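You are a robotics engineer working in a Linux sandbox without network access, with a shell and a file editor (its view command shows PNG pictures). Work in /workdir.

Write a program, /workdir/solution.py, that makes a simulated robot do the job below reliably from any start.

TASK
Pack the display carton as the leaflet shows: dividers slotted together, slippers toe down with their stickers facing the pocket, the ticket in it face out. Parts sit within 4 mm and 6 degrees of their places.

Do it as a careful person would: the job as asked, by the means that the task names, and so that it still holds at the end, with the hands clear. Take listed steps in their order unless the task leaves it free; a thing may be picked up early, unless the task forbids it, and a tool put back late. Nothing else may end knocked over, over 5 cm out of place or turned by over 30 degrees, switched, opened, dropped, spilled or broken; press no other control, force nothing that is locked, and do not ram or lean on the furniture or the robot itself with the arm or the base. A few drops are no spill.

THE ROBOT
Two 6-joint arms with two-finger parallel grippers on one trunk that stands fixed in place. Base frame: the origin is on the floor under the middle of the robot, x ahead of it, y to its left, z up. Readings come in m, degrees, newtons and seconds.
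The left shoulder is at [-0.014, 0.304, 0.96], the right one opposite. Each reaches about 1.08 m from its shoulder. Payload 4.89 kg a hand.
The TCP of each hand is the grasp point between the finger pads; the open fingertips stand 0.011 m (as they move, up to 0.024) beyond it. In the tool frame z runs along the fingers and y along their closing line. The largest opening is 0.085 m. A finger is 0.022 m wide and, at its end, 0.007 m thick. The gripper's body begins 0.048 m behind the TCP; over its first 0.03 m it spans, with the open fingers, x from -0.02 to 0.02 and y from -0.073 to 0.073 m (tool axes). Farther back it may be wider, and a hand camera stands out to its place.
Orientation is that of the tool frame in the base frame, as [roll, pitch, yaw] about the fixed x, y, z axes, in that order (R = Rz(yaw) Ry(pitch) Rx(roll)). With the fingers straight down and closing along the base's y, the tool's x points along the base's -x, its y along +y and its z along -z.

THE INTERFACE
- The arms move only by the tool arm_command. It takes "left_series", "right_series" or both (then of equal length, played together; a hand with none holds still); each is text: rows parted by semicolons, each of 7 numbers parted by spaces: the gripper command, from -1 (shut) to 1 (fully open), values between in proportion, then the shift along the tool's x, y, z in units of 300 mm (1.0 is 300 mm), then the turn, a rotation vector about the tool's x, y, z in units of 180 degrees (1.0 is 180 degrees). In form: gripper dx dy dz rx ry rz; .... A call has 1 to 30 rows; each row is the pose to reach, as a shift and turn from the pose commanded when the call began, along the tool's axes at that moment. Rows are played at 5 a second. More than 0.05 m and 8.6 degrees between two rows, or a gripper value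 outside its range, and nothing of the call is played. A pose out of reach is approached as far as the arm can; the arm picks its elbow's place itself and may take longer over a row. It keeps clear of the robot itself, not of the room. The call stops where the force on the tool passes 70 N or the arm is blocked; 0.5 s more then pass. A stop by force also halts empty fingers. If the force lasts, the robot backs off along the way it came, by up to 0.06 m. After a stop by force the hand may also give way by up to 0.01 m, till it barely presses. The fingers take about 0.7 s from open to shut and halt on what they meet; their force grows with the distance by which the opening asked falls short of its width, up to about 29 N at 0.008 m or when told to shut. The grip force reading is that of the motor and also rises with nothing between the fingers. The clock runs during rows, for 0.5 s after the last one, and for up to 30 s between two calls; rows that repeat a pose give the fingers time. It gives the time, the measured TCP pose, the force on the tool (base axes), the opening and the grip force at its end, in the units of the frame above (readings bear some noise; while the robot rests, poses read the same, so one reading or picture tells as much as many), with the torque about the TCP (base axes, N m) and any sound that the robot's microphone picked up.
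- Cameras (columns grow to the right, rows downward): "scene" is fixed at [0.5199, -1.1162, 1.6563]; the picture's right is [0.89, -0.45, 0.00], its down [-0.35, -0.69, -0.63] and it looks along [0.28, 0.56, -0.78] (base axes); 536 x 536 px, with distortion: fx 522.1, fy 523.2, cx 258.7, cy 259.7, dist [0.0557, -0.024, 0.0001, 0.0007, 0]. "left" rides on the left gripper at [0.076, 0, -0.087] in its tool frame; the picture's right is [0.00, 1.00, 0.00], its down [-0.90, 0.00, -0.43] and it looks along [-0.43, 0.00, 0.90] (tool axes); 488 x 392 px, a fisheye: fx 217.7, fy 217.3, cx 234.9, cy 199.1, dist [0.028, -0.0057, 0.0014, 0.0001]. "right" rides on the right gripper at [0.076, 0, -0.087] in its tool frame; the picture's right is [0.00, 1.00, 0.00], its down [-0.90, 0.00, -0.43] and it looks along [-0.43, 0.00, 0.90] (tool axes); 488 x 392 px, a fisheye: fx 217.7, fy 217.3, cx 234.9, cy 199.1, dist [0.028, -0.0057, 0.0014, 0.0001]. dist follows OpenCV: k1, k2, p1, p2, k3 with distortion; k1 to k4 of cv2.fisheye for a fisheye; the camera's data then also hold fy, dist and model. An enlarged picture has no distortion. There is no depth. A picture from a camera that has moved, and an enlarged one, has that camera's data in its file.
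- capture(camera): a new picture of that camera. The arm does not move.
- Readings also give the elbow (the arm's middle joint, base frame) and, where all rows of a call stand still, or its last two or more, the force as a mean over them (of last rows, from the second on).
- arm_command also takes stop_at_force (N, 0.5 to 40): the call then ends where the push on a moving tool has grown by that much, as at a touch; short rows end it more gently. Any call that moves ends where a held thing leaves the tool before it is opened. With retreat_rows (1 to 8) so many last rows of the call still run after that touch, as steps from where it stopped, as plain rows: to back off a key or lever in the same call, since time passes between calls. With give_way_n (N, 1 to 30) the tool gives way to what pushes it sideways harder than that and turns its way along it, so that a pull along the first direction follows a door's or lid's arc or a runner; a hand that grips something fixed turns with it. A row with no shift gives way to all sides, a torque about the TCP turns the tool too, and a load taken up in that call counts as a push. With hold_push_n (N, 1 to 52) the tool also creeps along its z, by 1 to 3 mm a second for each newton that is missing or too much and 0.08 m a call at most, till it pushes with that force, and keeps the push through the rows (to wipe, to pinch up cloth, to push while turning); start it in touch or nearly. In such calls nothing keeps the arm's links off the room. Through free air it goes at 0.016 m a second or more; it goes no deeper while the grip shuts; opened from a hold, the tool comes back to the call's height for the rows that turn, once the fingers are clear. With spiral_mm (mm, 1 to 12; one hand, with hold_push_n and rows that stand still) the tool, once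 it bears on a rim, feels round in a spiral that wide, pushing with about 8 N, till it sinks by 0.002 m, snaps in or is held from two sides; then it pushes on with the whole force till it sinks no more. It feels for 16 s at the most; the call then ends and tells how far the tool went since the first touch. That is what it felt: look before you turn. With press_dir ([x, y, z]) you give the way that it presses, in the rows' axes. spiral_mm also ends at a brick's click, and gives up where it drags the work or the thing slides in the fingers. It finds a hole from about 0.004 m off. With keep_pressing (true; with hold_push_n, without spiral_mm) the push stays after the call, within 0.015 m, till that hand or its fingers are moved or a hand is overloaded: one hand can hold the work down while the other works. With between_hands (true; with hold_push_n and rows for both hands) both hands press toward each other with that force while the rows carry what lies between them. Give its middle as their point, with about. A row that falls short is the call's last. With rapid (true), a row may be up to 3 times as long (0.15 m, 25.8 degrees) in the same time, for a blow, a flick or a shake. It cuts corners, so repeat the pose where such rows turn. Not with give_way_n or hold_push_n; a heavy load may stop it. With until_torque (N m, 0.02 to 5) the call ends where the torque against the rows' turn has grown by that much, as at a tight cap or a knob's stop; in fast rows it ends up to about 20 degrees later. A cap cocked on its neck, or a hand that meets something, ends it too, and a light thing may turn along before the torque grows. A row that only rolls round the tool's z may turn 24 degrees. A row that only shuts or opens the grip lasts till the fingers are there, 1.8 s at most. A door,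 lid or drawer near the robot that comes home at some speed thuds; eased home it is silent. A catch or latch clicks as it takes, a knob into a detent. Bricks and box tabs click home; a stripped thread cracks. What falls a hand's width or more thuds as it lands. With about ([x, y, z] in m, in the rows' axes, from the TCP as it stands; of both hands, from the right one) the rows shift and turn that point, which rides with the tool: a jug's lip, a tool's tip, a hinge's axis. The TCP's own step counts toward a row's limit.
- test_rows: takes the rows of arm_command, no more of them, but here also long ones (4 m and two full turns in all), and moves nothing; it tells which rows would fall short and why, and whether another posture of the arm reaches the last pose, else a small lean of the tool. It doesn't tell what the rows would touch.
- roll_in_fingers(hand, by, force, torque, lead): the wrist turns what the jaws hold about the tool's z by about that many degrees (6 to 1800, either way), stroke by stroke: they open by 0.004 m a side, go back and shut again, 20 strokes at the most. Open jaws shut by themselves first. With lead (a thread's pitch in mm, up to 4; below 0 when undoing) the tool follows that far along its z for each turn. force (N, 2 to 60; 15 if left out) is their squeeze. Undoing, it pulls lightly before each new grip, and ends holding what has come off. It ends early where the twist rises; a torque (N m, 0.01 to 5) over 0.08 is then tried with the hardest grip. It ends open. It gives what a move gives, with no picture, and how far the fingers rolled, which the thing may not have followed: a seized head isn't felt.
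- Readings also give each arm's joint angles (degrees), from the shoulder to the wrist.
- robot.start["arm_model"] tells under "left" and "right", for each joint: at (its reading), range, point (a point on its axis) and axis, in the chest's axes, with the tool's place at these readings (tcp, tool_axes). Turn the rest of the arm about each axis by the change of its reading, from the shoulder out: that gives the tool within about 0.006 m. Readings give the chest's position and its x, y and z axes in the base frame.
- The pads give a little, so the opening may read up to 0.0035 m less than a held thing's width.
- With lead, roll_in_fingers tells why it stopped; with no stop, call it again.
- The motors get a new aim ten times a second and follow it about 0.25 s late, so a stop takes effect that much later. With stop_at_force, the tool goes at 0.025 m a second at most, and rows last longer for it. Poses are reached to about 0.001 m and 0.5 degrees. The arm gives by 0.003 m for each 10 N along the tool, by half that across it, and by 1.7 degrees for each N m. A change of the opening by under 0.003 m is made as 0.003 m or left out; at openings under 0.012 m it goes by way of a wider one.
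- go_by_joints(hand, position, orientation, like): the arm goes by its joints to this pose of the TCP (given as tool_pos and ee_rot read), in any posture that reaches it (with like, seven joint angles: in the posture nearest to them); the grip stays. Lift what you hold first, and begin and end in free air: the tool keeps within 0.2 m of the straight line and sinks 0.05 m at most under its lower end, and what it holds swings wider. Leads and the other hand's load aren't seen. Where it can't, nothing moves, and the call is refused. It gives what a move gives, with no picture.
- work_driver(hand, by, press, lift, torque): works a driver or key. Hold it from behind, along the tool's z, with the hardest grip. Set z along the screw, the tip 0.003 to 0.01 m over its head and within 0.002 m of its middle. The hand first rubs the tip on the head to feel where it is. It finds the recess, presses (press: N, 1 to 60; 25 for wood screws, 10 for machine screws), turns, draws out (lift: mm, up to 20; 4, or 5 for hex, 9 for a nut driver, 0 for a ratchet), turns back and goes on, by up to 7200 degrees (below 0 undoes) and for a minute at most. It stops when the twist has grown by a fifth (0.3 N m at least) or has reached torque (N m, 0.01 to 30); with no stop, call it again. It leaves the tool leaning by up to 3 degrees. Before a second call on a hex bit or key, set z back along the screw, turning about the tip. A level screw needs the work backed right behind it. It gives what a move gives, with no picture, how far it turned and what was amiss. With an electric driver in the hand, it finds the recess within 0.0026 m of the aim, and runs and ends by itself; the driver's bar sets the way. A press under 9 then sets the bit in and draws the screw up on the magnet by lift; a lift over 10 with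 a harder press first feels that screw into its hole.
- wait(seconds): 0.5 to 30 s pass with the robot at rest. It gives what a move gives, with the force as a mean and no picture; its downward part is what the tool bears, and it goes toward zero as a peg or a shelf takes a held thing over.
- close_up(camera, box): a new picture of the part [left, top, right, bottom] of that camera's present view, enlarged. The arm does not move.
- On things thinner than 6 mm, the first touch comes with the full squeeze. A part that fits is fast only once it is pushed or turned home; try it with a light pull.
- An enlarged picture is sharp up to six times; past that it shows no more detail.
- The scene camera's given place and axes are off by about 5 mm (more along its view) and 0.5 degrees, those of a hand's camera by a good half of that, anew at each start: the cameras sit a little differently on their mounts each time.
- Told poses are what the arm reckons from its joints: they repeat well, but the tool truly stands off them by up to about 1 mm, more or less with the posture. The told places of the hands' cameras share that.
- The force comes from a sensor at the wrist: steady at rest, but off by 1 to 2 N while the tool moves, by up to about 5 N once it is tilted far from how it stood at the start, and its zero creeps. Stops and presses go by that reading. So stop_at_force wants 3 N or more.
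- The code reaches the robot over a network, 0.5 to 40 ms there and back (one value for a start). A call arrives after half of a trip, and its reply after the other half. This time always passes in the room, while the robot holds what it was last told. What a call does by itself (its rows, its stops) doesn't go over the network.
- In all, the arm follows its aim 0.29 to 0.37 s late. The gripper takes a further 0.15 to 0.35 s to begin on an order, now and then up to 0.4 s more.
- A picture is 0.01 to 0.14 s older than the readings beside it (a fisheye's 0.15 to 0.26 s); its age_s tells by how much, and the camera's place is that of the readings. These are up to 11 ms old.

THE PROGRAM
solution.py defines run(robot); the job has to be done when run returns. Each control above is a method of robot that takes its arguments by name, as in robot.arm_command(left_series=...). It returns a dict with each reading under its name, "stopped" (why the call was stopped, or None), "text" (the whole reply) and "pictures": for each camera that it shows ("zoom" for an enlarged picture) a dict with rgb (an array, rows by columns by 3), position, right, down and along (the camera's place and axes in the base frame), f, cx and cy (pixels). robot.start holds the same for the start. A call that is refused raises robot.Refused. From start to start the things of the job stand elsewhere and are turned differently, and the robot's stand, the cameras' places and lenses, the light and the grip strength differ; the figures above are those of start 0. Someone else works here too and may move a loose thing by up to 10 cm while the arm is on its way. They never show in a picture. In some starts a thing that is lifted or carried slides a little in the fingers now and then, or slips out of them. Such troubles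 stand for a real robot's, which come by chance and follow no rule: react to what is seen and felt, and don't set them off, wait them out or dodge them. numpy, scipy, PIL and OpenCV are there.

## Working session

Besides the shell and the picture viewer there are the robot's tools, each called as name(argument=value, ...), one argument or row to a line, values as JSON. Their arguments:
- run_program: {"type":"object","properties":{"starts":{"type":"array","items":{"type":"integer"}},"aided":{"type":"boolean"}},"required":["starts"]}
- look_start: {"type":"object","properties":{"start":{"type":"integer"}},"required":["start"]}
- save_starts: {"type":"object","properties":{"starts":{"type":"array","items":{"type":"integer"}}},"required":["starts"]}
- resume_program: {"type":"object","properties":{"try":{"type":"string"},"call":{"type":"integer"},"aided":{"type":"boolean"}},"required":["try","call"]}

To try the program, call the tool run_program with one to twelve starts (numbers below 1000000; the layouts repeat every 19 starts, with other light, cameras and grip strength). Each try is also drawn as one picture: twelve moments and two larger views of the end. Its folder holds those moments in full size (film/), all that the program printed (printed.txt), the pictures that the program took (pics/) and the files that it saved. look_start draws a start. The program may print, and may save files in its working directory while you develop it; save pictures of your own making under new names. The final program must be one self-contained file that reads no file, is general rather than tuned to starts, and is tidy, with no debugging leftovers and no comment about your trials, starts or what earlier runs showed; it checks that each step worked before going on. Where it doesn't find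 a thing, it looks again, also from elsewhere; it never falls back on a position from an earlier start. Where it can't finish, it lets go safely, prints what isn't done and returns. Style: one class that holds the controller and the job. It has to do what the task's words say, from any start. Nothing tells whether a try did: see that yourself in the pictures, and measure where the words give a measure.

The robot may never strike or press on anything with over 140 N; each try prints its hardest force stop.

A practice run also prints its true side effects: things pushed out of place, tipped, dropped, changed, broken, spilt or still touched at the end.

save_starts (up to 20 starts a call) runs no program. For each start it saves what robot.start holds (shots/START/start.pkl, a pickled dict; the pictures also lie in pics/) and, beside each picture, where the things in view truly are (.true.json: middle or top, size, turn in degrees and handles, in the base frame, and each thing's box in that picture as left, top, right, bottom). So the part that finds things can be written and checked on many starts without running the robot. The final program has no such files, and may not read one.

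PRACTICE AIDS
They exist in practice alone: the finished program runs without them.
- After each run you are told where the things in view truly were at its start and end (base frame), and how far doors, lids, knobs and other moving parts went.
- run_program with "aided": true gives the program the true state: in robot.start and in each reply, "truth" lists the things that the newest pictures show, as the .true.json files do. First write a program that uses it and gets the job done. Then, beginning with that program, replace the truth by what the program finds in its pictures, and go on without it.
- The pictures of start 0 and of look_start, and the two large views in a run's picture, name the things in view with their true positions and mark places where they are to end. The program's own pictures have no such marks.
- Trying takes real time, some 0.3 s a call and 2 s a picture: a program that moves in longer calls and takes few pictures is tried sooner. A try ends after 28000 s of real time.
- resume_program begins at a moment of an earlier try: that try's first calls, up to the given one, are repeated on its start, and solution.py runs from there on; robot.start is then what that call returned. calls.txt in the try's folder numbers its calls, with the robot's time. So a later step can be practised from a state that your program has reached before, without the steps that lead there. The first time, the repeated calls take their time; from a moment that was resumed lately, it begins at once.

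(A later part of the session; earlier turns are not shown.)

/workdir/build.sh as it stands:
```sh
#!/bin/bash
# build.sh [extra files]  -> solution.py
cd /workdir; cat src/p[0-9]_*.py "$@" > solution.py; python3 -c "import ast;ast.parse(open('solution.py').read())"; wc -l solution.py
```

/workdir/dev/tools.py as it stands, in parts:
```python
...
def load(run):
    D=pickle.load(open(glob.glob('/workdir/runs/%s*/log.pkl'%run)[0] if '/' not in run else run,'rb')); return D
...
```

run_program(
  starts=[1902,1903,1904,1905,1906,1907,1908,1909,1910,1911,1912,1913],
)

```text
start 1902: the program ran to its end; ended at 602 s after 312 calls; force stops 0; side effects: none; picture: runs/058_start1902/film.png
truly, at the start (base frame, m): display carton middle [0.905, -0.449, 0.782], turned -90.0 degrees; long divider middle [0.738, -0.42, 0.786], turned -90.0 degrees; size ticket middle [0.648, -0.497, 0.789], turned -90.0 degrees; short divider middle [0.693, -0.343, 0.786], turned -90.0 degrees; short divider middle [0.693, -0.497, 0.786], turned -90.0 degrees; short divider middle [0.648, -0.343, 0.786], turned -90.0 degrees; left yellow toddler slipper middle [0.939, -0.024, 0.766], turned -78.0 degrees; right yellow toddler slipper middle [0.706, -0.645, 0.766], turned -85.0 degrees; left pink toddler slipper middle [0.73, -0.783, 0.766], turned -22.0 degrees; right pink toddler slipper middle [0.937, -0.137, 0.766], turned 84.0 degrees; left blue toddler slipper middle [0.903, -0.661, 0.766], turned -84.0 degrees; right blue toddler slipper middle [0.746, -0.159, 0.766], turned -74.0 degrees; left green toddler slipper middle [0.7, -0.03, 0.766], turned -94.0 degrees; right green toddler slipper middle [1.047, -0.765, 0.766], turned -97.0 degrees;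 hinge pin middle [0.679, 0.16, 0.757], turned -90.0 degrees; timer knob middle [0.77, 0.12, 0.749], turned -90.0 degrees
truly, at the end (base frame, m): display carton middle [0.91, -0.448, 0.782], turned -90.0 degrees; long divider middle [0.914, -0.448, 0.782], turned -90.0 degrees; size ticket middle [0.848, -0.448, 0.801], turned -91.0 degrees; short divider middle [0.913, -0.448, 0.782], turned -1.0 degrees; short divider middle [0.914, -0.379, 0.782], turned -1.0 degrees; short divider middle [0.914, -0.516, 0.782], turned -1.0 degrees; left yellow toddler slipper middle [0.945, -0.346, 0.82], turned 89.0 degrees; right yellow toddler slipper middle [0.885, -0.342, 0.82], turned 89.0 degrees; left pink toddler slipper middle [0.944, -0.415, 0.82], turned 89.0 degrees; right pink toddler slipper middle [0.885, -0.41, 0.819], turned 89.0 degrees; left blue toddler slipper middle [0.943, -0.483, 0.82], turned 89.0 degrees; right blue toddler slipper middle [0.885, -0.48, 0.82], turned 89.0 degrees; left green toddler slipper middle [0.942, -0.553, 0.82], turned 90.0 degrees; right green toddler slipper middle [0.884, -0.549, 0.82], turned 89.0 degrees; insulating bar middle [0.74, 0.49, 0.765], turned -90.0 degrees
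The carton is packed.

start 1903: the program ran to its end; ended at 559 s after 274 calls; force stops 0; side effects: none; picture: runs/058_start1903/film.png
truly, at the start (base frame, m): display carton middle [0.867, -0.401, 0.782], turned -92.0 degrees; long divider middle [0.738, -0.42, 0.786], turned -90.0 degrees; size ticket middle [0.648, -0.497, 0.789], turned -90.0 degrees; short divider middle [0.693, -0.343, 0.786], turned -90.0 degrees; short divider middle [0.693, -0.497, 0.786], turned -90.0 degrees; short divider middle [0.648, -0.343, 0.786], turned -90.0 degrees; left yellow toddler slipper middle [0.936, -0.069, 0.766], turned -96.0 degrees; right yellow toddler slipper middle [0.691, -0.652, 0.766], turned -88.0 degrees; left pink toddler slipper middle [0.753, -0.781, 0.766], turned 5.0 degrees; right pink toddler slipper middle [0.94, -0.172, 0.766], turned 96.0 degrees; left blue toddler slipper middle [0.893, -0.636, 0.766], turned -106.0 degrees; right blue toddler slipper middle [0.764, -0.193, 0.766], turned -99.0 degrees; left green toddler slipper middle [0.716, -0.052, 0.766], turned -58.0 degrees; right green toddler slipper middle [1.041, -0.763, 0.766], turned 83.0 degrees; hinge pin middle [0.68, 0.16, 0.757], turned -90.0 degrees; cartridge fuse middle [0.675, 0.234, 0.759], turned -90.0 degrees
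truly, at the end (base frame, m): display carton middle [0.869, -0.4, 0.782], turned -93.0 degrees; long divider middle [0.873, -0.4, 0.782], turned -93.0 degrees; size ticket middle [0.807, -0.396, 0.801], turned -93.0 degrees; short divider middle [0.874, -0.399, 0.782], turned -3.0 degrees; short divider middle [0.877, -0.33, 0.782], turned -3.0 degrees; short divider middle [0.869, -0.469, 0.782], turned -4.0 degrees; left yellow toddler slipper middle [0.908, -0.298, 0.82], turned 87.0 degrees; right yellow toddler slipper middle [0.85, -0.294, 0.82], turned 87.0 degrees; left pink toddler slipper middle [0.904, -0.366, 0.82], turned 87.0 degrees; right pink toddler slipper middle [0.846, -0.362, 0.82], turned 87.0 degrees; left blue toddler slipper middle [0.9, -0.438, 0.82], turned 87.0 degrees; right blue toddler slipper middle [0.843, -0.431, 0.82], turned 87.0 degrees; left green toddler slipper middle [0.897, -0.506, 0.82], turned 87.0 degrees; right green toddler slipper middle [0.838, -0.5, 0.82], turned 86.0 degrees; insulating bar middle [0.74, 0.49, 0.765], turned -90.0 degrees
The carton is packed.

start 1904: the program ran to its end; ended at 578 s after 290 calls; force stops 0; side effects: none; picture: runs/058_start1904/film.png
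truly, at the start (base frame, m): display carton middle [0.885, -0.406, 0.782], turned -70.0 degrees; long divider middle [0.738, -0.42, 0.786], turned -90.0 degrees; size ticket middle [0.648, -0.497, 0.789], turned -90.0 degrees; short divider middle [0.693, -0.343, 0.786], turned -90.0 degrees; short divider middle [0.693, -0.497, 0.786], turned -90.0 degrees; short divider middle [0.648, -0.343, 0.786], turned -90.0 degrees; left yellow toddler slipper middle [0.898, -0.059, 0.766], turned -104.0 degrees; right yellow toddler slipper middle [0.715, -0.665, 0.766], turned -97.0 degrees; left pink toddler slipper middle [0.712, -0.781, 0.766], turned -98.0 degrees; right pink toddler slipper middle [0.903, -0.181, 0.766], turned -102.0 degrees; left blue toddler slipper middle [0.908, -0.623, 0.766], turned -94.0 degrees; right blue toddler slipper middle [0.707, -0.196, 0.766], turned -87.0 degrees; left green toddler slipper middle [0.725, -0.064, 0.766], turned 88.0 degrees; right green toddler slipper middle [0.928, -0.758, 0.766], turned 86.0 degrees; hinge pin middle [0.679, 0.16, 0.757], turned -90.0 degrees; cartridge fuse middle [0.675, 0.234, 0.759], turned -90.0 degrees
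truly, at the end (base frame, m): display carton middle [0.887, -0.406, 0.782], turned -70.0 degrees; long divider middle [0.891, -0.404, 0.782], turned -70.0 degrees; size ticket middle [0.829, -0.426, 0.801], turned -70.0 degrees; short divider middle [0.891, -0.403, 0.782], turned 20.0 degrees; short divider middle [0.867, -0.339, 0.782], turned 20.0 degrees; short divider middle [0.915, -0.469, 0.782], turned 19.0 degrees; left yellow toddler slipper middle [0.882, -0.298, 0.82], turned 110.0 degrees; right yellow toddler slipper middle [0.828, -0.316, 0.82], turned 109.0 degrees; left pink toddler slipper middle [0.906, -0.361, 0.82], turned 110.0 degrees; right pink toddler slipper middle [0.852, -0.38, 0.82], turned 110.0 degrees; left blue toddler slipper middle [0.93, -0.429, 0.82], turned 110.0 degrees; right blue toddler slipper middle [0.875, -0.444, 0.82], turned 109.0 degrees; left green toddler slipper middle [0.954, -0.494, 0.82], turned 110.0 degrees; right green toddler slipper middle [0.899, -0.51, 0.82], turned 109.0 degrees; insulating bar middle [0.74, 0.49, 0.765], turned -90.0 degrees
The carton is packed.

start 1905: the program ran to its end; ended at 707 s after 353 calls; force stops 0; side effects: none; picture: runs/058_start1905/film.png
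truly, at the start (base frame, m): display carton middle [0.897, -0.443, 0.782], turned 88.0 degrees; long divider middle [0.738, -0.47, 0.786], turned -90.0 degrees; size ticket middle [0.648, -0.547, 0.789], turned -90.0 degrees; short divider middle [0.693, -0.393, 0.786], turned -90.0 degrees; short divider middle [0.693, -0.547, 0.786], turned -90.0 degrees; short divider middle [0.648, -0.393, 0.786], turned -90.0 degrees; left yellow toddler slipper middle [0.987, -0.103, 0.766], turned 94.0 degrees; right yellow toddler slipper middle [0.711, -0.703, 0.766], turned -80.0 degrees; left pink toddler slipper middle [0.679, -0.852, 0.766], turned -70.0 degrees; right pink toddler slipper middle [0.889, -0.224, 0.766], turned -88.0 degrees; left blue toddler slipper middle [0.894, -0.677, 0.766], turned -94.0 degrees; right blue toddler slipper middle [0.692, -0.254, 0.766], turned -99.0 degrees; left green toddler slipper middle [0.676, -0.11, 0.766], turned 28.0 degrees; right green toddler slipper middle [0.99, -0.807, 0.766], turned 82.0 degrees; hinge pin middle [0.679, 0.11, 0.757], turned -90.0 degrees; cartridge fuse middle [0.675, 0.184, 0.759], turned -90.0 degrees
truly, at the end (base frame, m): display carton middle [0.865, -0.483, 0.782], turned -93.0 degrees; long divider middle [0.87, -0.483, 0.782], turned -93.0 degrees; size ticket middle [0.803, -0.479, 0.801], turned -93.0 degrees; short divider middle [0.869, -0.483, 0.782], turned -4.0 degrees; short divider middle [0.874, -0.414, 0.782], turned -4.0 degrees; short divider middle [0.866, -0.552, 0.782], turned -4.0 degrees; left yellow toddler slipper middle [0.903, -0.383, 0.82], turned 87.0 degrees; right yellow toddler slipper middle [0.845, -0.377, 0.82], turned 87.0 degrees; left pink toddler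 slipper middle [0.899, -0.452, 0.82], turned 87.0 degrees; right pink toddler slipper middle [0.841, -0.444, 0.819], turned 86.0 degrees; left blue toddler slipper middle [0.897, -0.521, 0.82], turned 87.0 degrees; right blue toddler slipper middle [0.839, -0.515, 0.82], turned 86.0 degrees; left green toddler slipper middle [0.892, -0.59, 0.82], turned 87.0 degrees; right green toddler slipper middle [0.836, -0.585, 0.82], turned 86.0 degrees; insulating bar middle [0.74, 0.44, 0.765], turned -90.0 degrees
The carton is packed.

start 1906: the program ran to its end; ended at 603 s after 306 calls; force stops 0; side effects: none; picture: runs/058_start1906/film.png
truly, at the start (base frame, m): display carton middle [0.908, -0.442, 0.782], turned -85.0 degrees; long divider middle [0.738, -0.42, 0.786], turned -90.0 degrees; size ticket middle [0.648, -0.497, 0.789], turned -90.0 degrees; short divider middle [0.693, -0.343, 0.786], turned -90.0 degrees; short divider middle [0.693, -0.497, 0.786], turned -90.0 degrees; short divider middle [0.648, -0.343, 0.786], turned -90.0 degrees; left yellow toddler slipper middle [0.977, -0.03, 0.766], turned -166.0 degrees; right yellow toddler slipper middle [0.672, -0.635, 0.766], turned -90.0 degrees; left pink toddler slipper middle [0.652, -0.774, 0.766], turned 179.0 degrees; right pink toddler slipper middle [0.906, -0.188, 0.766], turned -89.0 degrees; left blue toddler slipper middle [0.782, -0.787, 0.766], turned -67.0 degrees; right blue toddler slipper middle [0.722, -0.197, 0.766], turned -90.0 degrees; left green toddler slipper middle [0.697, -0.055, 0.766], turned -141.0 degrees; right green toddler slipper middle [0.991, -0.718, 0.766], turned -106.0 degrees; hinge pin middle [0.679, 0.16, 0.757], turned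 -90.0 degrees; cartridge fuse middle [0.675, 0.234, 0.759], turned -90.0 degrees
truly, at the end (base frame, m): display carton middle [0.91, -0.441, 0.782], turned -85.0 degrees; long divider middle [0.914, -0.441, 0.782], turned -85.0 degrees; size ticket middle [0.847, -0.448, 0.801], turned -85.0 degrees; short divider middle [0.914, -0.441, 0.782], turned 4.0 degrees; short divider middle [0.907, -0.372, 0.782], turned 4.0 degrees; short divider middle [0.92, -0.509, 0.782], turned 5.0 degrees; left yellow toddler slipper middle [0.933, -0.336, 0.82], turned 95.0 degrees; right yellow toddler slipper middle [0.875, -0.339, 0.82], turned 95.0 degrees; left pink toddler slipper middle [0.94, -0.406, 0.82], turned 95.0 degrees; right pink toddler slipper middle [0.881, -0.407, 0.82], turned 94.0 degrees; left blue toddler slipper middle [0.944, -0.472, 0.82], turned 95.0 degrees; right blue toddler slipper middle [0.887, -0.476, 0.82], turned 94.0 degrees; left green toddler slipper middle [0.951, -0.543, 0.82], turned 95.0 degrees; right green toddler slipper middle [0.894, -0.545, 0.82], turned 95.0 degrees; insulating bar middle [0.74, 0.49, 0.765], turned -90.0 degrees
The carton is packed.

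start 1907: the program ran to its end; ended at 615 s after 324 calls; force stops 0; side effects: none; picture: runs/058_start1907/film.png
truly, at the start (base frame, m): display carton middle [0.906, -0.43, 0.782], turned -95.0 degrees; long divider middle [0.738, -0.42, 0.786], turned -90.0 degrees; size ticket middle [0.648, -0.497, 0.789], turned -90.0 degrees; short divider middle [0.693, -0.343, 0.786], turned -90.0 degrees; short divider middle [0.693, -0.497, 0.786], turned -90.0 degrees; short divider middle [0.648, -0.343, 0.786], turned -90.0 degrees; left yellow toddler slipper middle [0.966, -0.099, 0.766], turned 94.0 degrees; right yellow toddler slipper middle [0.71, -0.635, 0.766], turned -90.0 degrees; left pink toddler slipper middle [0.741, -0.778, 0.766], turned 56.0 degrees; right pink toddler slipper middle [0.91, -0.223, 0.766], turned -99.0 degrees; left blue toddler slipper middle [0.884, -0.642, 0.766], turned -85.0 degrees; right blue toddler slipper middle [0.716, -0.154, 0.766], turned -116.0 degrees; left green toddler slipper middle [0.728, 0.01, 0.766], turned 163.0 degrees; right green toddler slipper middle [1.063, -0.788, 0.766], turned -159.0 degrees; hinge pin middle [0.679, 0.16, 0.757], turned -90.0 degrees; cartridge fuse middle [0.675, 0.234, 0.759], turned -90.0 degrees
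truly, at the end (base frame, m): display carton middle [0.906, -0.429, 0.782], turned -95.0 degrees; long divider middle [0.91, -0.429, 0.782], turned -95.0 degrees; size ticket middle [0.844, -0.423, 0.801], turned -95.0 degrees; short divider middle [0.911, -0.428, 0.782], turned -5.0 degrees; short divider middle [0.916, -0.36, 0.782], turned -5.0 degrees; short divider middle [0.905, -0.497, 0.782], turned -5.0 degrees; left yellow toddler slipper middle [0.948, -0.328, 0.82], turned 85.0 degrees; right yellow toddler slipper middle [0.89, -0.321, 0.82], turned 84.0 degrees; left pink toddler slipper middle [0.942, -0.396, 0.82], turned 85.0 degrees; right pink toddler slipper middle [0.885, -0.39, 0.82], turned 84.0 degrees; left blue toddler slipper middle [0.937, -0.466, 0.82], turned 85.0 degrees; right blue toddler slipper middle [0.878, -0.458, 0.82], turned 84.0 degrees; left green toddler slipper middle [0.929, -0.536, 0.82], turned 85.0 degrees; right green toddler slipper middle [0.871, -0.527, 0.82], turned 84.0 degrees; insulating bar middle [0.74, 0.49, 0.765], turned -90.0 degrees
The carton is packed.

start 1908: the program ran to its end; ended at 585 s after 303 calls; force stops 0; side effects: none; picture: runs/058_start1908/film.png
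truly, at the start (base frame, m): display carton middle [0.935, -0.472, 0.782], turned -93.0 degrees; long divider middle [0.788, -0.47, 0.786], turned -90.0 degrees; size ticket middle [0.698, -0.547, 0.789], turned -90.0 degrees; short divider middle [0.743, -0.393, 0.786], turned -90.0 degrees; short divider middle [0.743, -0.547, 0.786], turned -90.0 degrees; short divider middle [0.698, -0.393, 0.786], turned -90.0 degrees; left yellow toddler slipper middle [0.988, -0.096, 0.766], turned 179.0 degrees; right yellow toddler slipper middle [0.709, -0.728, 0.766], turned 7.0 degrees; left pink toddler slipper middle [0.772, -0.872, 0.766], turned -79.0 degrees; right pink toddler slipper middle [0.941, -0.238, 0.766], turned -101.0 degrees; left blue toddler slipper middle [0.945, -0.73, 0.766], turned -109.0 degrees; right blue toddler slipper middle [0.745, -0.244, 0.766], turned -102.0 degrees; left green toddler slipper middle [0.751, -0.084, 0.766], turned -6.0 degrees; right green toddler slipper middle [0.807, -0.713, 0.766], turned -3.0 degrees; hinge pin middle [0.729, 0.11, 0.757], turned -90.0 degrees; cartridge fuse middle [0.725, 0.184, 0.759], turned -90.0 degrees
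truly, at the end (base frame, m): display carton middle [0.937, -0.469, 0.782], turned -93.0 degrees; long divider middle [0.941, -0.47, 0.782], turned -93.0 degrees; size ticket middle [0.875, -0.465, 0.801], turned -93.0 degrees; short divider middle [0.941, -0.47, 0.782], turned -4.0 degrees; short divider middle [0.945, -0.401, 0.782], turned -4.0 degrees; short divider middle [0.938, -0.538, 0.782], turned -3.0 degrees; left yellow toddler slipper middle [0.975, -0.369, 0.82], turned 87.0 degrees; right yellow toddler slipper middle [0.917, -0.364, 0.82], turned 87.0 degrees; left pink toddler slipper middle [0.972, -0.439, 0.82], turned 87.0 degrees; right pink toddler slipper middle [0.915, -0.433, 0.82], turned 87.0 degrees; left blue toddler slipper middle [0.968, -0.507, 0.82], turned 87.0 degrees; right blue toddler slipper middle [0.91, -0.501, 0.82], turned 87.0 degrees; left green toddler slipper middle [0.965, -0.576, 0.82], turned 87.0 degrees; right green toddler slipper middle [0.909, -0.57, 0.82], turned 87.0 degrees
The carton is packed.

start 1909: the program ran to its end; ended at 995 s after 543 calls; force stops 0; side effects: none; picture: runs/058_start1909/film.png
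truly, at the start (base frame, m): display carton middle [0.878, -0.473, 0.782], turned -83.0 degrees; long divider middle [0.738, -0.47, 0.786], turned -90.0 degrees; size ticket middle [0.648, -0.547, 0.789], turned -90.0 degrees; short divider middle [0.693, -0.393, 0.786], turned -90.0 degrees; short divider middle [0.693, -0.547, 0.786], turned -90.0 degrees; short divider middle [0.648, -0.393, 0.786], turned -90.0 degrees; left yellow toddler slipper middle [0.969, -0.103, 0.766], turned -34.0 degrees; right yellow toddler slipper middle [0.722, -0.702, 0.766], turned -97.0 degrees; left pink toddler slipper middle [0.73, -0.833, 0.766], turned -86.0 degrees; right pink toddler slipper middle [0.884, -0.249, 0.766], turned 89.0 degrees; left blue toddler slipper middle [0.911, -0.689, 0.766], turned -92.0 degrees; right blue toddler slipper middle [0.693, -0.197, 0.766], turned -67.0 degrees; left green toddler slipper middle [0.746, -0.069, 0.766], turned 69.0 degrees; right green toddler slipper middle [0.967, -0.826, 0.766], turned -141.0 degrees; hinge pin middle [0.679, 0.11, 0.757], turned -90.0 degrees; cartridge fuse middle [0.675, 0.184, 0.759], turned -90.0 degrees
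truly, at the end (base frame, m): display carton middle [0.879, -0.475, 0.782], turned -83.0 degrees; long divider middle [0.883, -0.474, 0.782], turned -84.0 degrees; size ticket middle [0.817, -0.482, 0.801], turned -83.0 degrees; short divider middle [0.883, -0.475, 0.782], turned 6.0 degrees; short divider middle [0.876, -0.406, 0.782], turned 6.0 degrees; short divider middle [0.891, -0.543, 0.782], turned 6.0 degrees; left yellow toddler slipper middle [0.902, -0.37, 0.82], turned 96.0 degrees; right yellow toddler slipper middle [0.841, -0.373, 0.82], turned 97.0 degrees; left pink toddler slipper middle [0.909, -0.439, 0.82], turned 97.0 degrees; right pink toddler slipper middle [0.851, -0.443, 0.82], turned 96.0 degrees; left blue toddler slipper middle [0.916, -0.507, 0.82], turned 96.0 degrees; right blue toddler slipper middle [0.86, -0.513, 0.82], turned 96.0 degrees; left green toddler slipper middle [0.924, -0.575, 0.82], turned 97.0 degrees; right green toddler slipper middle [0.867, -0.58, 0.82], turned 96.0 degrees; insulating bar middle [0.74, 0.44, 0.765], turned -90.0 degrees
The carton is packed.

start 1910: the program ran to its end; ended at 668 s after 347 calls; force stops 0; side effects: none; picture: runs/058_start1910/film.png
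truly, at the start (base frame, m): display carton middle [0.876, -0.428, 0.782], turned -82.0 degrees; long divider middle [0.738, -0.42, 0.786], turned -90.0 degrees; size ticket middle [0.648, -0.497, 0.789], turned -90.0 degrees; short divider middle [0.693, -0.343, 0.786], turned -90.0 degrees; short divider middle [0.693, -0.497, 0.786], turned -90.0 degrees; short divider middle [0.648, -0.343, 0.786], turned -90.0 degrees; left yellow toddler slipper middle [0.985, -0.04, 0.766], turned -142.0 degrees; right yellow toddler slipper middle [0.684, -0.654, 0.766], turned -84.0 degrees; left pink toddler slipper middle [0.741, -0.789, 0.766], turned -178.0 degrees; right pink toddler slipper middle [0.918, -0.207, 0.766], turned -83.0 degrees; left blue toddler slipper middle [0.896, -0.639, 0.766], turned -88.0 degrees; right blue toddler slipper middle [0.701, -0.209, 0.766], turned -98.0 degrees; left green toddler slipper middle [0.808, -0.069, 0.766], turned 128.0 degrees; right green toddler slipper middle [1.006, -0.782, 0.766], turned -16.0 degrees; hinge pin middle [0.679, 0.16, 0.757], turned -90.0 degrees; cartridge fuse middle [0.675, 0.234, 0.759], turned -90.0 degrees
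truly, at the end (base frame, m): display carton middle [0.878, -0.428, 0.782], turned -82.0 degrees; long divider middle [0.883, -0.427, 0.782], turned -82.0 degrees; size ticket middle [0.817, -0.436, 0.801], turned -82.0 degrees; short divider middle [0.882, -0.427, 0.782], turned 8.0 degrees; short divider middle [0.873, -0.359, 0.782], turned 8.0 degrees; short divider middle [0.892, -0.496, 0.782], turned 8.0 degrees; left yellow toddler slipper middle [0.895, -0.323, 0.82], turned 99.0 degrees; right yellow toddler slipper middle [0.836, -0.328, 0.82], turned 99.0 degrees; left pink toddler slipper middle [0.906, -0.391, 0.82], turned 98.0 degrees; right pink toddler slipper middle [0.848, -0.396, 0.82], turned 98.0 degrees; left blue toddler slipper middle [0.917, -0.459, 0.82], turned 98.0 degrees; right blue toddler slipper middle [0.858, -0.464, 0.82], turned 98.0 degrees; left green toddler slipper middle [0.927, -0.527, 0.82], turned 98.0 degrees; right green toddler slipper middle [0.869, -0.535, 0.82], turned 98.0 degrees; insulating bar middle [0.74, 0.49, 0.765], turned -90.0 degrees
The carton is packed.

start 1911: the program ran to its end; ended at 706 s after 363 calls; force stops 0; side effects: none; picture: runs/058_start1911/film.png
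truly, at the start (base frame, m): display carton middle [0.949, -0.376, 0.782], turned -94.0 degrees; long divider middle [0.788, -0.42, 0.786], turned -90.0 degrees; size ticket middle [0.698, -0.497, 0.789], turned -90.0 degrees; short divider middle [0.743, -0.343, 0.786], turned -90.0 degrees; short divider middle [0.743, -0.497, 0.786], turned -90.0 degrees; short divider middle [0.698, -0.343, 0.786], turned -90.0 degrees; left yellow toddler slipper middle [0.965, -0.006, 0.766], turned 38.0 degrees; right yellow toddler slipper middle [0.77, -0.648, 0.766], turned -98.0 degrees; left pink toddler slipper middle [0.749, -0.79, 0.766], turned -111.0 degrees; right pink toddler slipper middle [0.933, -0.148, 0.766], turned 76.0 degrees; left blue toddler slipper middle [0.949, -0.602, 0.766], turned -111.0 degrees; right blue toddler slipper middle [0.741, -0.147, 0.766], turned -88.0 degrees; left green toddler slipper middle [0.785, 0.002, 0.766], turned 48.0 degrees; right green toddler slipper middle [0.896, -0.79, 0.766], turned -4.0 degrees; hinge pin middle [0.729, 0.16, 0.757], turned -90.0 degrees; cartridge fuse middle [0.725, 0.234, 0.759], turned -90.0 degrees
truly, at the end (base frame, m): display carton middle [0.923, -0.374, 0.782], turned -94.0 degrees; long divider middle [0.928, -0.375, 0.782], turned -95.0 degrees; size ticket middle [0.861, -0.37, 0.801], turned -95.0 degrees; short divider middle [0.928, -0.374, 0.782], turned -5.0 degrees; short divider middle [0.932, -0.306, 0.782], turned -5.0 degrees; short divider middle [0.922, -0.443, 0.782], turned -5.0 degrees; left yellow toddler slipper middle [0.964, -0.275, 0.82], turned 85.0 degrees; right yellow toddler slipper middle [0.905, -0.267, 0.82], turned 85.0 degrees; left pink toddler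 slipper middle [0.959, -0.342, 0.82], turned 86.0 degrees; right pink toddler slipper middle [0.902, -0.336, 0.82], turned 85.0 degrees; left blue toddler slipper middle [0.955, -0.411, 0.82], turned 85.0 degrees; right blue toddler slipper middle [0.895, -0.404, 0.82], turned 85.0 degrees; left green toddler slipper middle [0.948, -0.481, 0.82], turned 86.0 degrees; right green toddler slipper middle [0.889, -0.473, 0.82], turned 85.0 degrees
The carton is packed.

start 1912: the program ran to its end; ended at 1225 s after 667 calls; force stops 0; side effects: none; picture: runs/058_start1912/film.png
truly, at the start (base frame, m): display carton middle [0.913, -0.453, 0.782], turned -88.0 degrees; long divider middle [0.738, -0.47, 0.786], turned -90.0 degrees; size ticket middle [0.648, -0.547, 0.789], turned -90.0 degrees; short divider middle [0.693, -0.393, 0.786], turned -90.0 degrees; short divider middle [0.693, -0.547, 0.786], turned -90.0 degrees; short divider middle [0.648, -0.393, 0.786], turned -90.0 degrees; left yellow toddler slipper middle [0.933, -0.046, 0.766], turned 27.0 degrees; right yellow toddler slipper middle [0.712, -0.698, 0.766], turned -82.0 degrees; left pink toddler slipper middle [0.681, -0.828, 0.766], turned 48.0 degrees; right pink toddler slipper middle [0.898, -0.257, 0.766], turned 88.0 degrees; left blue toddler slipper middle [0.903, -0.678, 0.766], turned -64.0 degrees; right blue toddler slipper middle [0.691, -0.262, 0.766], turned 78.0 degrees; left green toddler slipper middle [0.786, -0.116, 0.766], turned -22.0 degrees; right green toddler slipper middle [0.903, -0.865, 0.766], turned -20.0 degrees; hinge pin middle [0.679, 0.11, 0.757], turned -90.0 degrees; cartridge fuse middle [0.675, 0.184, 0.759], turned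 -90.0 degrees
truly, at the end (base frame, m): display carton middle [0.922, -0.455, 0.782], turned -87.0 degrees; long divider middle [0.926, -0.455, 0.782], turned -87.0 degrees; size ticket middle [0.852, -0.466, 0.78], turned -87.0 degrees; short divider middle [0.927, -0.455, 0.782], turned 3.0 degrees; short divider middle [0.922, -0.386, 0.782], turned 3.0 degrees; short divider middle [0.93, -0.524, 0.782], turned 3.0 degrees; left yellow toddler slipper middle [0.95, -0.353, 0.819], turned 93.0 degrees; right yellow toddler slipper middle [0.89, -0.351, 0.819], turned 93.0 degrees; left pink toddler slipper middle [0.954, -0.42, 0.82], turned 93.0 degrees; right pink toddler slipper middle [0.894, -0.419, 0.819], turned 93.0 degrees; left blue toddler slipper middle [0.958, -0.49, 0.819], turned 93.0 degrees; right blue toddler slipper middle [0.898, -0.489, 0.82], turned 93.0 degrees; left green toddler slipper middle [0.962, -0.559, 0.819], turned 93.0 degrees; right green toddler slipper middle [0.903, -0.557, 0.819], turned 93.0 degrees; insulating bar middle [0.74, 0.44, 0.765], turned -90.0 degrees
Not packed: ticket card (there is no way to grip it)

start 1913: the program ran to its end; ended at 571 s after 284 calls; force stops 0; side effects: none; picture: runs/058_start1913/film.png
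truly, at the start (base frame, m): display carton middle [0.878, -0.404, 0.782], turned -103.0 degrees; long divider middle [0.738, -0.42, 0.786], turned -90.0 degrees; size ticket middle [0.648, -0.497, 0.789], turned -90.0 degrees; short divider middle [0.693, -0.343, 0.786], turned -90.0 degrees; short divider middle [0.693, -0.497, 0.786], turned -90.0 degrees; short divider middle [0.648, -0.343, 0.786], turned -90.0 degrees; left yellow toddler slipper middle [1.053, -0.093, 0.766], turned 102.0 degrees; right yellow toddler slipper middle [0.697, -0.628, 0.766], turned -87.0 degrees; left pink toddler slipper middle [0.69, -0.738, 0.766], turned -84.0 degrees; right pink toddler slipper middle [0.901, -0.191, 0.766], turned -91.0 degrees; left blue toddler slipper middle [0.886, -0.628, 0.766], turned -99.0 degrees; right blue toddler slipper middle [0.726, -0.187, 0.766], turned -86.0 degrees; left green toddler slipper middle [0.766, -0.101, 0.766], turned 92.0 degrees; right green toddler slipper middle [0.92, -0.762, 0.766], turned -68.0 degrees; hinge pin middle [0.679, 0.16, 0.757], turned -90.0 degrees; timer knob middle [0.77, 0.12, 0.749], turned -90.0 degrees
truly, at the end (base frame, m): display carton middle [0.881, -0.404, 0.782], turned -103.0 degrees; long divider middle [0.885, -0.405, 0.782], turned -103.0 degrees; size ticket middle [0.819, -0.391, 0.801], turned -103.0 degrees; short divider middle [0.884, -0.405, 0.782], turned -14.0 degrees; short divider middle [0.9, -0.337, 0.782], turned -13.0 degrees; short divider middle [0.869, -0.472, 0.782], turned -13.0 degrees; left yellow toddler slipper middle [0.935, -0.311, 0.82], turned 77.0 degrees; right yellow toddler slipper middle [0.878, -0.296, 0.82], turned 77.0 degrees; left pink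 toddler slipper middle [0.92, -0.379, 0.82], turned 77.0 degrees; right pink toddler slipper middle [0.864, -0.363, 0.82], turned 77.0 degrees; left blue toddler slipper middle [0.904, -0.447, 0.82], turned 77.0 degrees; right blue toddler slipper middle [0.849, -0.43, 0.82], turned 76.0 degrees; left green toddler slipper middle [0.889, -0.513, 0.82], turned 77.0 degrees; right green toddler slipper middle [0.832, -0.498, 0.82], turned 77.0 degrees; insulating bar middle [0.74, 0.49, 0.765], turned -90.0 degrees
The carton is packed.
```

```bash
cd /workdir && cat > dev/ends.py <<'E'
# ends.py file: each line = start, then x y (mm, y negated) of carton,long,ticket,3 shorts,Ly,Ry,Lp,Rp,Lb,Rb,Lg,Rg, then carton yaw
import sys,numpy as np
np.set_printoptions(precision=1,suppress=True,linewidth=200)
for l in open(sys.argv[1]):
    v=np.array(l.split(),float); P=v[1:-1].reshape(-1,2)*(1,-1); d=P[5]-P[4]; S=P[6:]; s=S[6]+S[7]-S[0]-S[1]
    yaw=np.clip(np.mean([v[-1],np.degrees(np.arctan2(d[1],d[0])),np.degrees(np.arctan2(s[1],s[0]))]),v[-1]-.5,v[-1]+.5); a=np.radians(yaw)
    R=np.array([[np.cos(a),-np.sin(a)],[np.sin(a),np.cos(a)]]); o=P[0]+R@(0,4); o=o+np.clip((P[[1,3,4,5]].mean(0)-o)/2,-.4,.4)
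    want=np.array([(0,0),(0,-66.7),(0,0),(-69,0),(69,0)]+[((k-1.5)*69,y) for k in range(4) for y in (29,-29)])
    E=(P[1:]-o)@R-want; n=np.linalg.norm(E,axis=1)
    print(int(v[0]),'cards %.1f'%n[:5].max(),'slippers',n[5:],'worst',E[n.argmax()])
E
cat > dev/e058.txt <<'E'
1902 910 448 914 448 848 448 913 448 914 379 914 516 945 346 885 342 944 415 885 410 943 483 885 480 942 553 884 549 -90
1903 869 400 873 400 807 396 874 399 877 330 869 469 908 298 850 294 904 366 846 362 900 438 843 431 897 506 838 500 -93
1904 887 406 891 404 829 426 891 403 867 339 915 469 882 298 828 316 906 361 852 380 930 429 875 444 954 494 899 510 -70
1905 865 483 870 483 803 479 869 483 874 414 866 552 903 383 845 377 899 452 841 444 897 521 839 515 892 590 836 585 -93
1906 910 441 914 441 847 448 914 441 907 372 920 509 933 336 875 339 940 406 881 407 944 472 887 476 951 543 894 545 -85
1907 906 429 910 429 844 423 911 428 916 360 905 497 948 328 890 321 942 396 885 390 937 466 878 458 929 536 871 527 -95
1908 937 469 941 470 875 465 941 470 945 401 938 538 975 369 917 364 972 439 915 433 968 507 910 501 965 576 909 570 -93
1909 879 475 883 474 817 482 883 475 876 406 891 543 902 370 841 373 909 439 851 443 916 507 860 513 924 575 867 580 -83
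1910 878 428 883 427 817 436 882 427 873 359 892 496 895 323 836 328 906 391 848 396 917 459 858 464 927 527 869 535 -82
1911 923 374 928 375 861 370 928 374 932 306 922 443 964 275 905 267 959 342 902 336 955 411 895 404 948 481 889 473 -94
1912 922 455 926 455 852 466 927 455 922 386 930 524 950 353 890 351 954 420 894 419 958 490 898 489 962 559 903 557 -87
1913 881 404 885 405 819 391 884 405 900 337 869 472 935 311 878 296 920 379 864 363 904 447 849 430 889 513 832 498 -103
E
python3 dev/ends.py dev/e058.txt; ls runs/058_start1912 runs/058_start1912/pics | head -12; ls runs/058_start1912/pics | wc -l; head -5 runs/058_start1912/calls.txt | cut -c1-200; grep -c . runs/058_start1912/calls.txt; grep -il "left the tool\|thud" runs/058*/calls.txt
```

```text
1902 cards 0.9 slippers [2.4 2.3 1.8 3.3 0.6 2.3 1.6 2.4] worst [-3.3  0. ]
1903 cards 1.2 slippers [0.2 0.9 1.  1.8 2.1 1.9 1.4 1.7] worst [ 2.1 -0.1]
1904 cards 1.4 slippers [1.  1.  0.9 1.8 2.4 2.6 2.6 1.4] worst [-2.6  0.4]
1905 cards 1.0 slippers [1.9 1.5 2.2 3.4 2.  1.1 2.2 1.1] worst [-3.1 -1.4]
1906 cards 1.4 slippers [1.1 1.4 2.3 2.1 1.9 2.  2.1 1.4] worst [2.3 0.2]
1907 cards 1.2 slippers [0.3 2.3 1.1 2.2 0.9 2.8 1.9 2.9] worst [-2.4 -1.6]
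1908 cards 1.3 slippers [1.5 0.7 2.6 1.3 1.7 1.6 1.7 2.4] worst [2.6 0.3]
1909 cards 0.9 slippers [2.6 2.5 2.4 0.9 1.6 1.9 1.  1. ] worst [1.9 1.8]
1910 cards 1.2 slippers [2.5 2.8 2.  1.5 2.  1.7 1.8 1.2] worst [-1.5 -2.4]
1911 cards 1.0 slippers [1.7 2.2 0.3 2.2 1.4 2.8 1.4 3. ] worst [-2.4 -1.9]
1912 cards 10.5 slippers [3.2 2.5 1.5 3.3 2.5 2.3 2.6 2.9] worst [ 6.9 -7.9]
1913 cards 1.3 slippers [1.2 2.1 1.5 1.7 2.4 2.  1.2 1.8] worst [ 2.3 -0.8]
runs/058_start1912:
calls.txt
film
film.png
pics
printed.txt
solution.py

runs/058_start1912/pics:
000_left.json
000_left.png
000_right.json
496
1 4.5 s arm_command
2 4.5 s close_up
3 8.8 s arm_command
4 8.8 s close_up
5 11.4 s arm_command
667
```

View /workdir/runs/058_start1912/film.png

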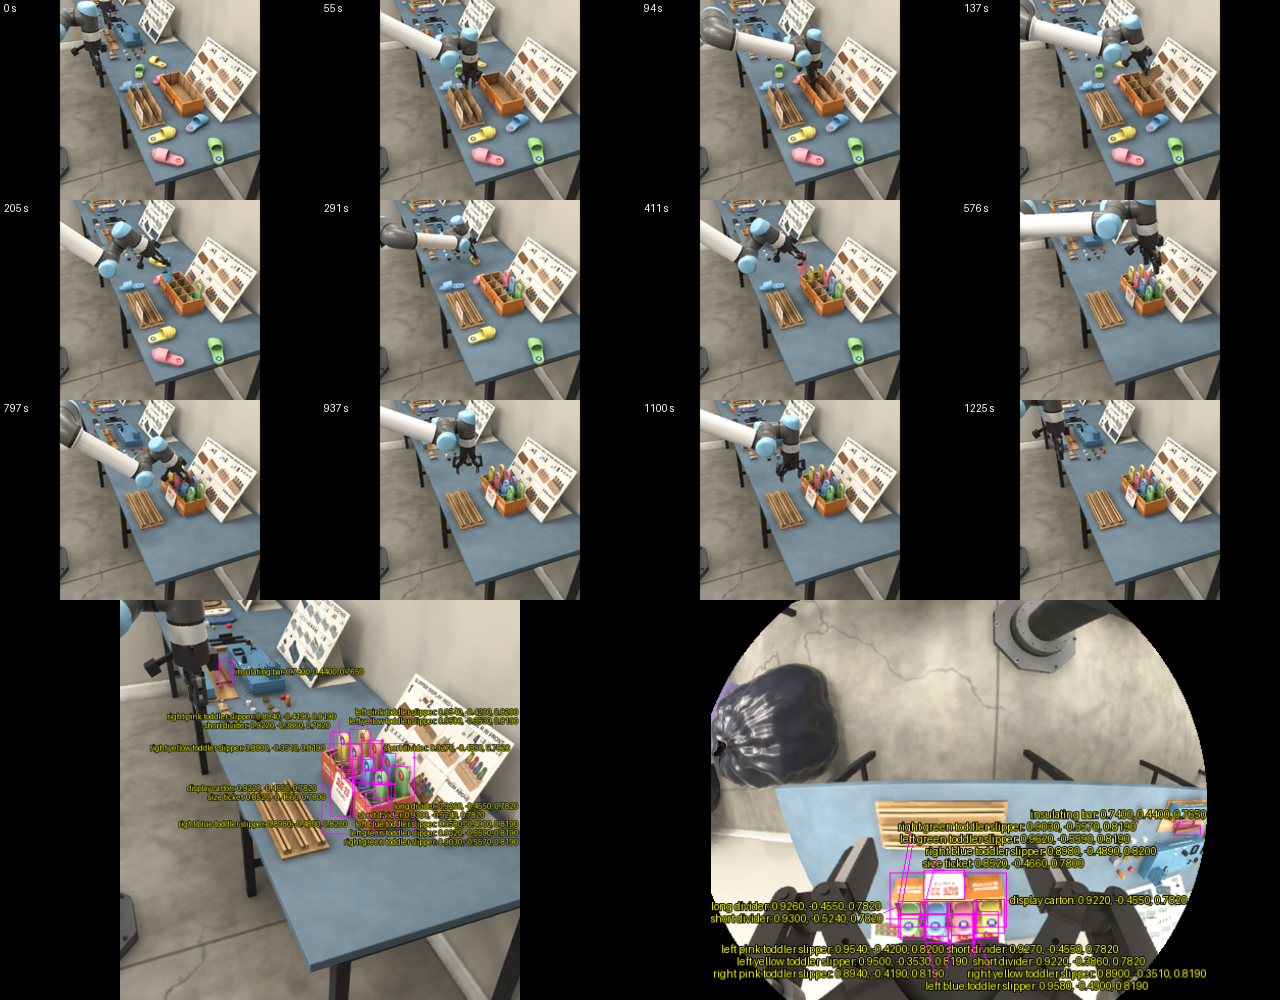

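```bash
cd /workdir && awk '$2>495 && $2<580 {printf "%s:%s%s ", $1, $2, substr($4,1,1)}' runs/058_start1912/calls.txt; echo; ls runs/058_start1912/pics | grep png | sed -n '4,8p'; python3 - <<'E'
n=0
for l in open('/workdir/runs/058_start1912/calls.txt'):
    a=l.split()
    if a[3]=='close_up':
        n+=1
        if 495<float(a[1])<580: print((n,int(a[0])),end=' ')
E
```

```text
244:497.4a 245:497.4c 246:497.4c 247:497.4c 248:499.7a 249:503.9a 250:505.1a 251:508.9a 252:510.1a 253:512.3a 254:512.3c 255:512.3c 256:514.6a 257:514.6c 258:514.6c 259:514.6c 260:518.9a 261:522.7a 262:524.9a 263:526.3a 264:528.1a 265:530.1a 266:531.3a 267:534.3a 268:535.5a 269:537.7a 270:537.7c 271:537.7c 272:540.0a 273:540.0c 274:540.0c 275:540.0c 276:545.1a 277:548.0a 278:549.1a 279:551.4a 280:553.9a 281:553.9c 282:553.9c 283:556.0a 284:558.4a 285:559.4a 286:560.8a 287:562.0a 288:564.2a 289:564.2c 290:564.2c 291:568.1a 292:568.1c 293:568.1c 294:568.2c 295:571.4a 296:571.4c 297:571.4c 298:571.5c 299:575.6a 300:575.6c 301:578.2a 302:578.2c 
002_zoom.png
005_zoom.png
007_zoom.png
010_zoom.png
013_zoom.png
(80, 245) (81, 246) (82, 247) (83, 254) (84, 255) (85, 257) (86, 258) (87, 259) (88, 270) (89, 271) (90, 273) (91, 274) (92, 275) (93, 281) (94, 282) (95, 289) (96, 290) (97, 292) (98, 293) (99, 294) (100, 296) (101, 297) (102, 298) (103, 300) (104, 302) 
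```

```bash
cd /workdir && python3 - <<'E'
import glob,cv2,numpy as np
f=sorted(glob.glob('runs/058_start1912/pics/*_zoom.png'),key=lambda s:int(s.split('/')[-1].split('_')[0]))
ims=[cv2.resize(cv2.imread(f[n-1]),(480,480)) for n in (93,94,95,96)]
cv2.imwrite('/tmp/a.png',np.vstack([np.hstack(ims[:2]),np.hstack(ims[2:])]))
E
```

```text
(no output)
```

View /tmp/a.png

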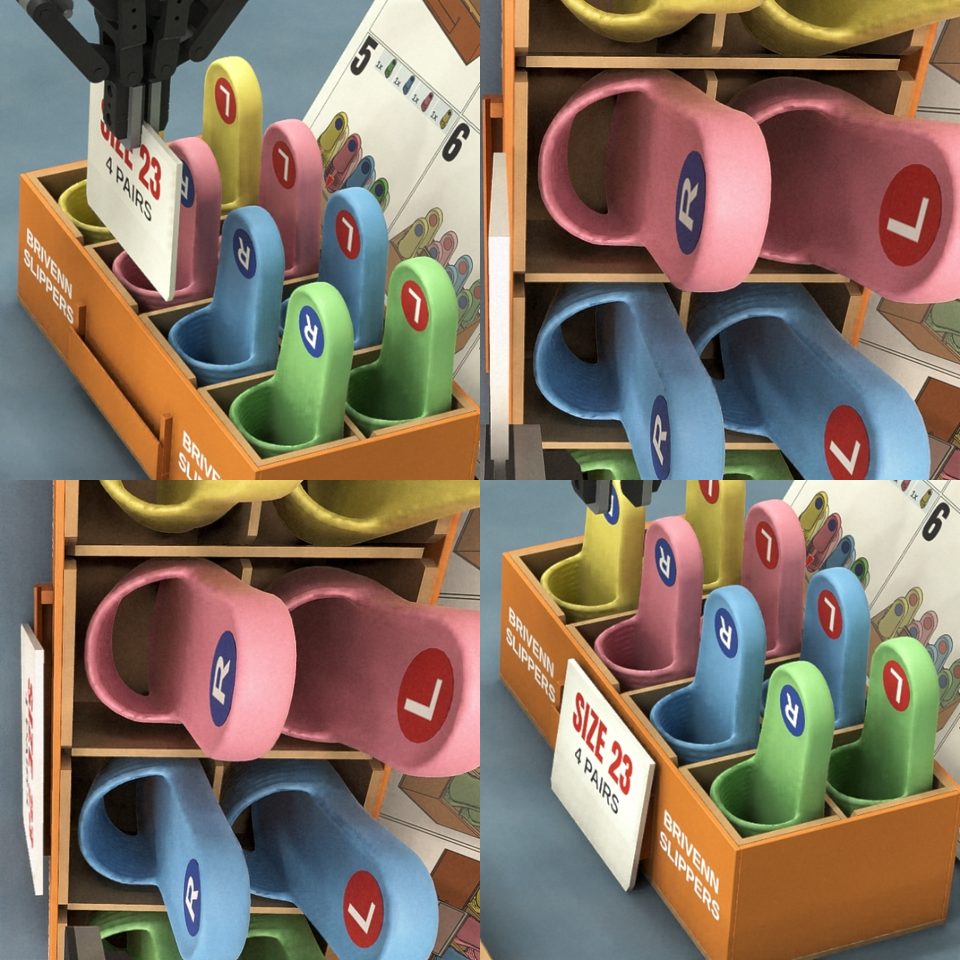

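```bash
cd /workdir && cat > dev/scene_track.py <<'E'
import glob,cv2,json,sys,numpy as np
run=sys.argv[1]; ref=int(sys.argv[2]); box=[int(v) for v in sys.argv[3].split(',')]
f=sorted(glob.glob('runs/%s/pics/*_zoom.png'%run),key=lambda s:int(s.split('/')[-1].split('_')[0]))
ts=[l.split()[1] for l in open('runs/%s/calls.txt'%run) if 'close_up' in l]
def cam(n):
    j=json.load(open(f[n-1][:-3]+'json')); return j,np.array([[j['f'],0,j['cx']],[0,j['f'],j['cy']],[0,0,1]])@np.array([j['right'],j['down'],j['along']])
j0,P0=cam(ref); im0=cv2.imread(f[ref-1]); s=im0.shape[0]/480; x0,y0,x1,y1=[int(v*s) for v in box]; tpl=im0[y0:y1,x0:x1]; print('mm/px %.2f'%(1150/j0['f']))
for n in range(1,len(f)+1):
    j,P=cam(n)
    if np.allclose(j['position'],j0['position'],atol=1e-3):
        w=cv2.warpPerspective(cv2.imread(f[n-1]),P0@np.linalg.inv(P),im0.shape[1::-1]); r=cv2.matchTemplate(w,tpl,cv2.TM_CCOEFF_NORMED); _,q,_,at=cv2.minMaxLoc(r)
        if q>0.75: print('%d@%s:%d,%d'%(n,ts[n-1],at[0]-x0,at[1]-y0),end=' ')
E
python3 dev/scene_track.py 058_start1912 93 24,225,75,330
```

```text
mm/px 0.36
1@4.5:-6,0 10@38.3:-5,2 11@63.5:-5,2 14@73.3:-4,2 15@86.3:-4,2 19@97.8:-3,2 20@111.7:-3,2 24@123.3:-4,1 31@168.4:-4,1 44@259.0:-2,2 48@274.5:-2,1 51@312.2:-2,1 55@327.9:-1,1 56@330.2:-1,1 60@350.7:-1,1 64@365.9:-1,1 67@411.9:-1,1 71@427.0:-1,1 77@460.5:-1,1 80@497.4:-1,1 85@514.6:-1,1 89@537.7:0,0 90@540.0:0,0 93@553.9:0,0 96@564.2:2,-1 97@568.1:2,-1 100@571.4:2,-1 106@584.0:2,-1 120@637.5:8,2 134@686.0:8,2 148@764.4:9,3 149@766.7:9,3 153@788.0:8,2 158@835.3:9,3 166@904.0:9,3 167@906.2:9,3 173@929.7:9,3 187@977.0:9,3 200@1038.8:8,3 204@1061.2:8,3 205@1063.4:8,3 211@1086.4:10,4 225@1133.7:10,4 238@1195.8:10,3 242@1218.1:10,3 243@1220.3:10,3 
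```

```bash
cd /workdir && cp solution.py dev/solution_058.py && ./build.sh dev/debug.py
```

```text
1908 solution.py
```

run_program(
  starts=[1912,1909],
  aided=true,
)

```text
start 1912: the program ran to its end; ended at 589 s after 307 calls; force stops 0; side effects: none; picture: runs/059_start1912/film.png
truly, at the start (base frame, m): display carton middle [0.913, -0.453, 0.782], turned -88.0 degrees; long divider middle [0.738, -0.47, 0.786], turned -90.0 degrees; size ticket middle [0.648, -0.547, 0.789], turned -90.0 degrees; short divider middle [0.693, -0.393, 0.786], turned -90.0 degrees; short divider middle [0.693, -0.547, 0.786], turned -90.0 degrees; short divider middle [0.648, -0.393, 0.786], turned -90.0 degrees; left yellow toddler slipper middle [0.933, -0.046, 0.766], turned 27.0 degrees; right yellow toddler slipper middle [0.712, -0.698, 0.766], turned -82.0 degrees; left pink toddler slipper middle [0.681, -0.828, 0.766], turned 48.0 degrees; right pink toddler slipper middle [0.898, -0.257, 0.766], turned 88.0 degrees; left blue toddler slipper middle [0.903, -0.678, 0.766], turned -64.0 degrees; right blue toddler slipper middle [0.691, -0.262, 0.766], turned 78.0 degrees; left green toddler slipper middle [0.786, -0.116, 0.766], turned -22.0 degrees; right green toddler slipper middle [0.903, -0.865, 0.766], turned -20.0 degrees; hinge pin middle [0.679, 0.11, 0.757], turned -90.0 degrees; cartridge fuse middle [0.675, 0.184, 0.759], turned -90.0 degrees
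truly, at the end (base frame, m): display carton middle [0.914, -0.452, 0.782], turned -88.0 degrees; long divider middle [0.918, -0.452, 0.782], turned -88.0 degrees; size ticket middle [0.851, -0.453, 0.801], turned -89.0 degrees; short divider middle [0.918, -0.451, 0.782], turned 1.0 degrees; short divider middle [0.915, -0.383, 0.782], turned 1.0 degrees; short divider middle [0.919, -0.521, 0.782], turned 1.0 degrees; left yellow toddler slipper middle [0.944, -0.349, 0.82], turned 91.0 degrees; right yellow toddler slipper middle [0.885, -0.347, 0.82], turned 92.0 degrees; left pink toddler slipper middle [0.946, -0.417, 0.82], turned 91.0 degrees; right pink toddler slipper middle [0.888, -0.416, 0.82], turned 91.0 degrees; left blue toddler slipper middle [0.948, -0.487, 0.82], turned 92.0 degrees; right blue toddler slipper middle [0.889, -0.485, 0.82], turned 91.0 degrees; left green toddler slipper middle [0.949, -0.557, 0.82], turned 92.0 degrees; right green toddler slipper middle [0.892, -0.555, 0.82], turned 91.0 degrees; insulating bar middle [0.74, 0.44, 0.765], turned -90.0 degrees
The carton is packed.

start 1909: the program ran to its end; ended at 622 s after 321 calls; force stops 0; side effects: none; picture: runs/059_start1909/film.png
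truly, at the start (base frame, m): display carton middle [0.878, -0.473, 0.782], turned -83.0 degrees; long divider middle [0.738, -0.47, 0.786], turned -90.0 degrees; size ticket middle [0.648, -0.547, 0.789], turned -90.0 degrees; short divider middle [0.693, -0.393, 0.786], turned -90.0 degrees; short divider middle [0.693, -0.547, 0.786], turned -90.0 degrees; short divider middle [0.648, -0.393, 0.786], turned -90.0 degrees; left yellow toddler slipper middle [0.969, -0.103, 0.766], turned -34.0 degrees; right yellow toddler slipper middle [0.722, -0.702, 0.766], turned -97.0 degrees; left pink toddler slipper middle [0.73, -0.833, 0.766], turned -86.0 degrees; right pink toddler slipper middle [0.884, -0.249, 0.766], turned 89.0 degrees; left blue toddler slipper middle [0.911, -0.689, 0.766], turned -92.0 degrees; right blue toddler slipper middle [0.693, -0.197, 0.766], turned -67.0 degrees; left green toddler slipper middle [0.746, -0.069, 0.766], turned 69.0 degrees; right green toddler slipper middle [0.967, -0.826, 0.766], turned -141.0 degrees; hinge pin middle [0.679, 0.11, 0.757], turned -90.0 degrees; cartridge fuse middle [0.675, 0.184, 0.759], turned -90.0 degrees
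truly, at the end (base frame, m): display carton middle [0.877, -0.474, 0.782], turned -83.0 degrees; long divider middle [0.881, -0.474, 0.782], turned -83.0 degrees; size ticket middle [0.816, -0.481, 0.801], turned -84.0 degrees; short divider middle [0.881, -0.474, 0.782], turned 6.0 degrees; short divider middle [0.873, -0.405, 0.782], turned 6.0 degrees; short divider middle [0.889, -0.542, 0.782], turned 6.0 degrees; left yellow toddler slipper middle [0.898, -0.37, 0.82], turned 98.0 degrees; right yellow toddler slipper middle [0.84, -0.373, 0.82], turned 97.0 degrees; left pink toddler slipper middle [0.907, -0.438, 0.82], turned 96.0 degrees; right pink toddler slipper middle [0.847, -0.442, 0.82], turned 96.0 degrees; left blue toddler slipper middle [0.914, -0.507, 0.82], turned 96.0 degrees; right blue toddler slipper middle [0.855, -0.51, 0.82], turned 97.0 degrees; left green toddler slipper middle [0.922, -0.576, 0.819], turned 97.0 degrees; right green toddler slipper middle [0.864, -0.579, 0.82], turned 96.0 degrees; insulating bar middle [0.74, 0.44, 0.765], turned -90.0 degrees
The carton is packed.
```

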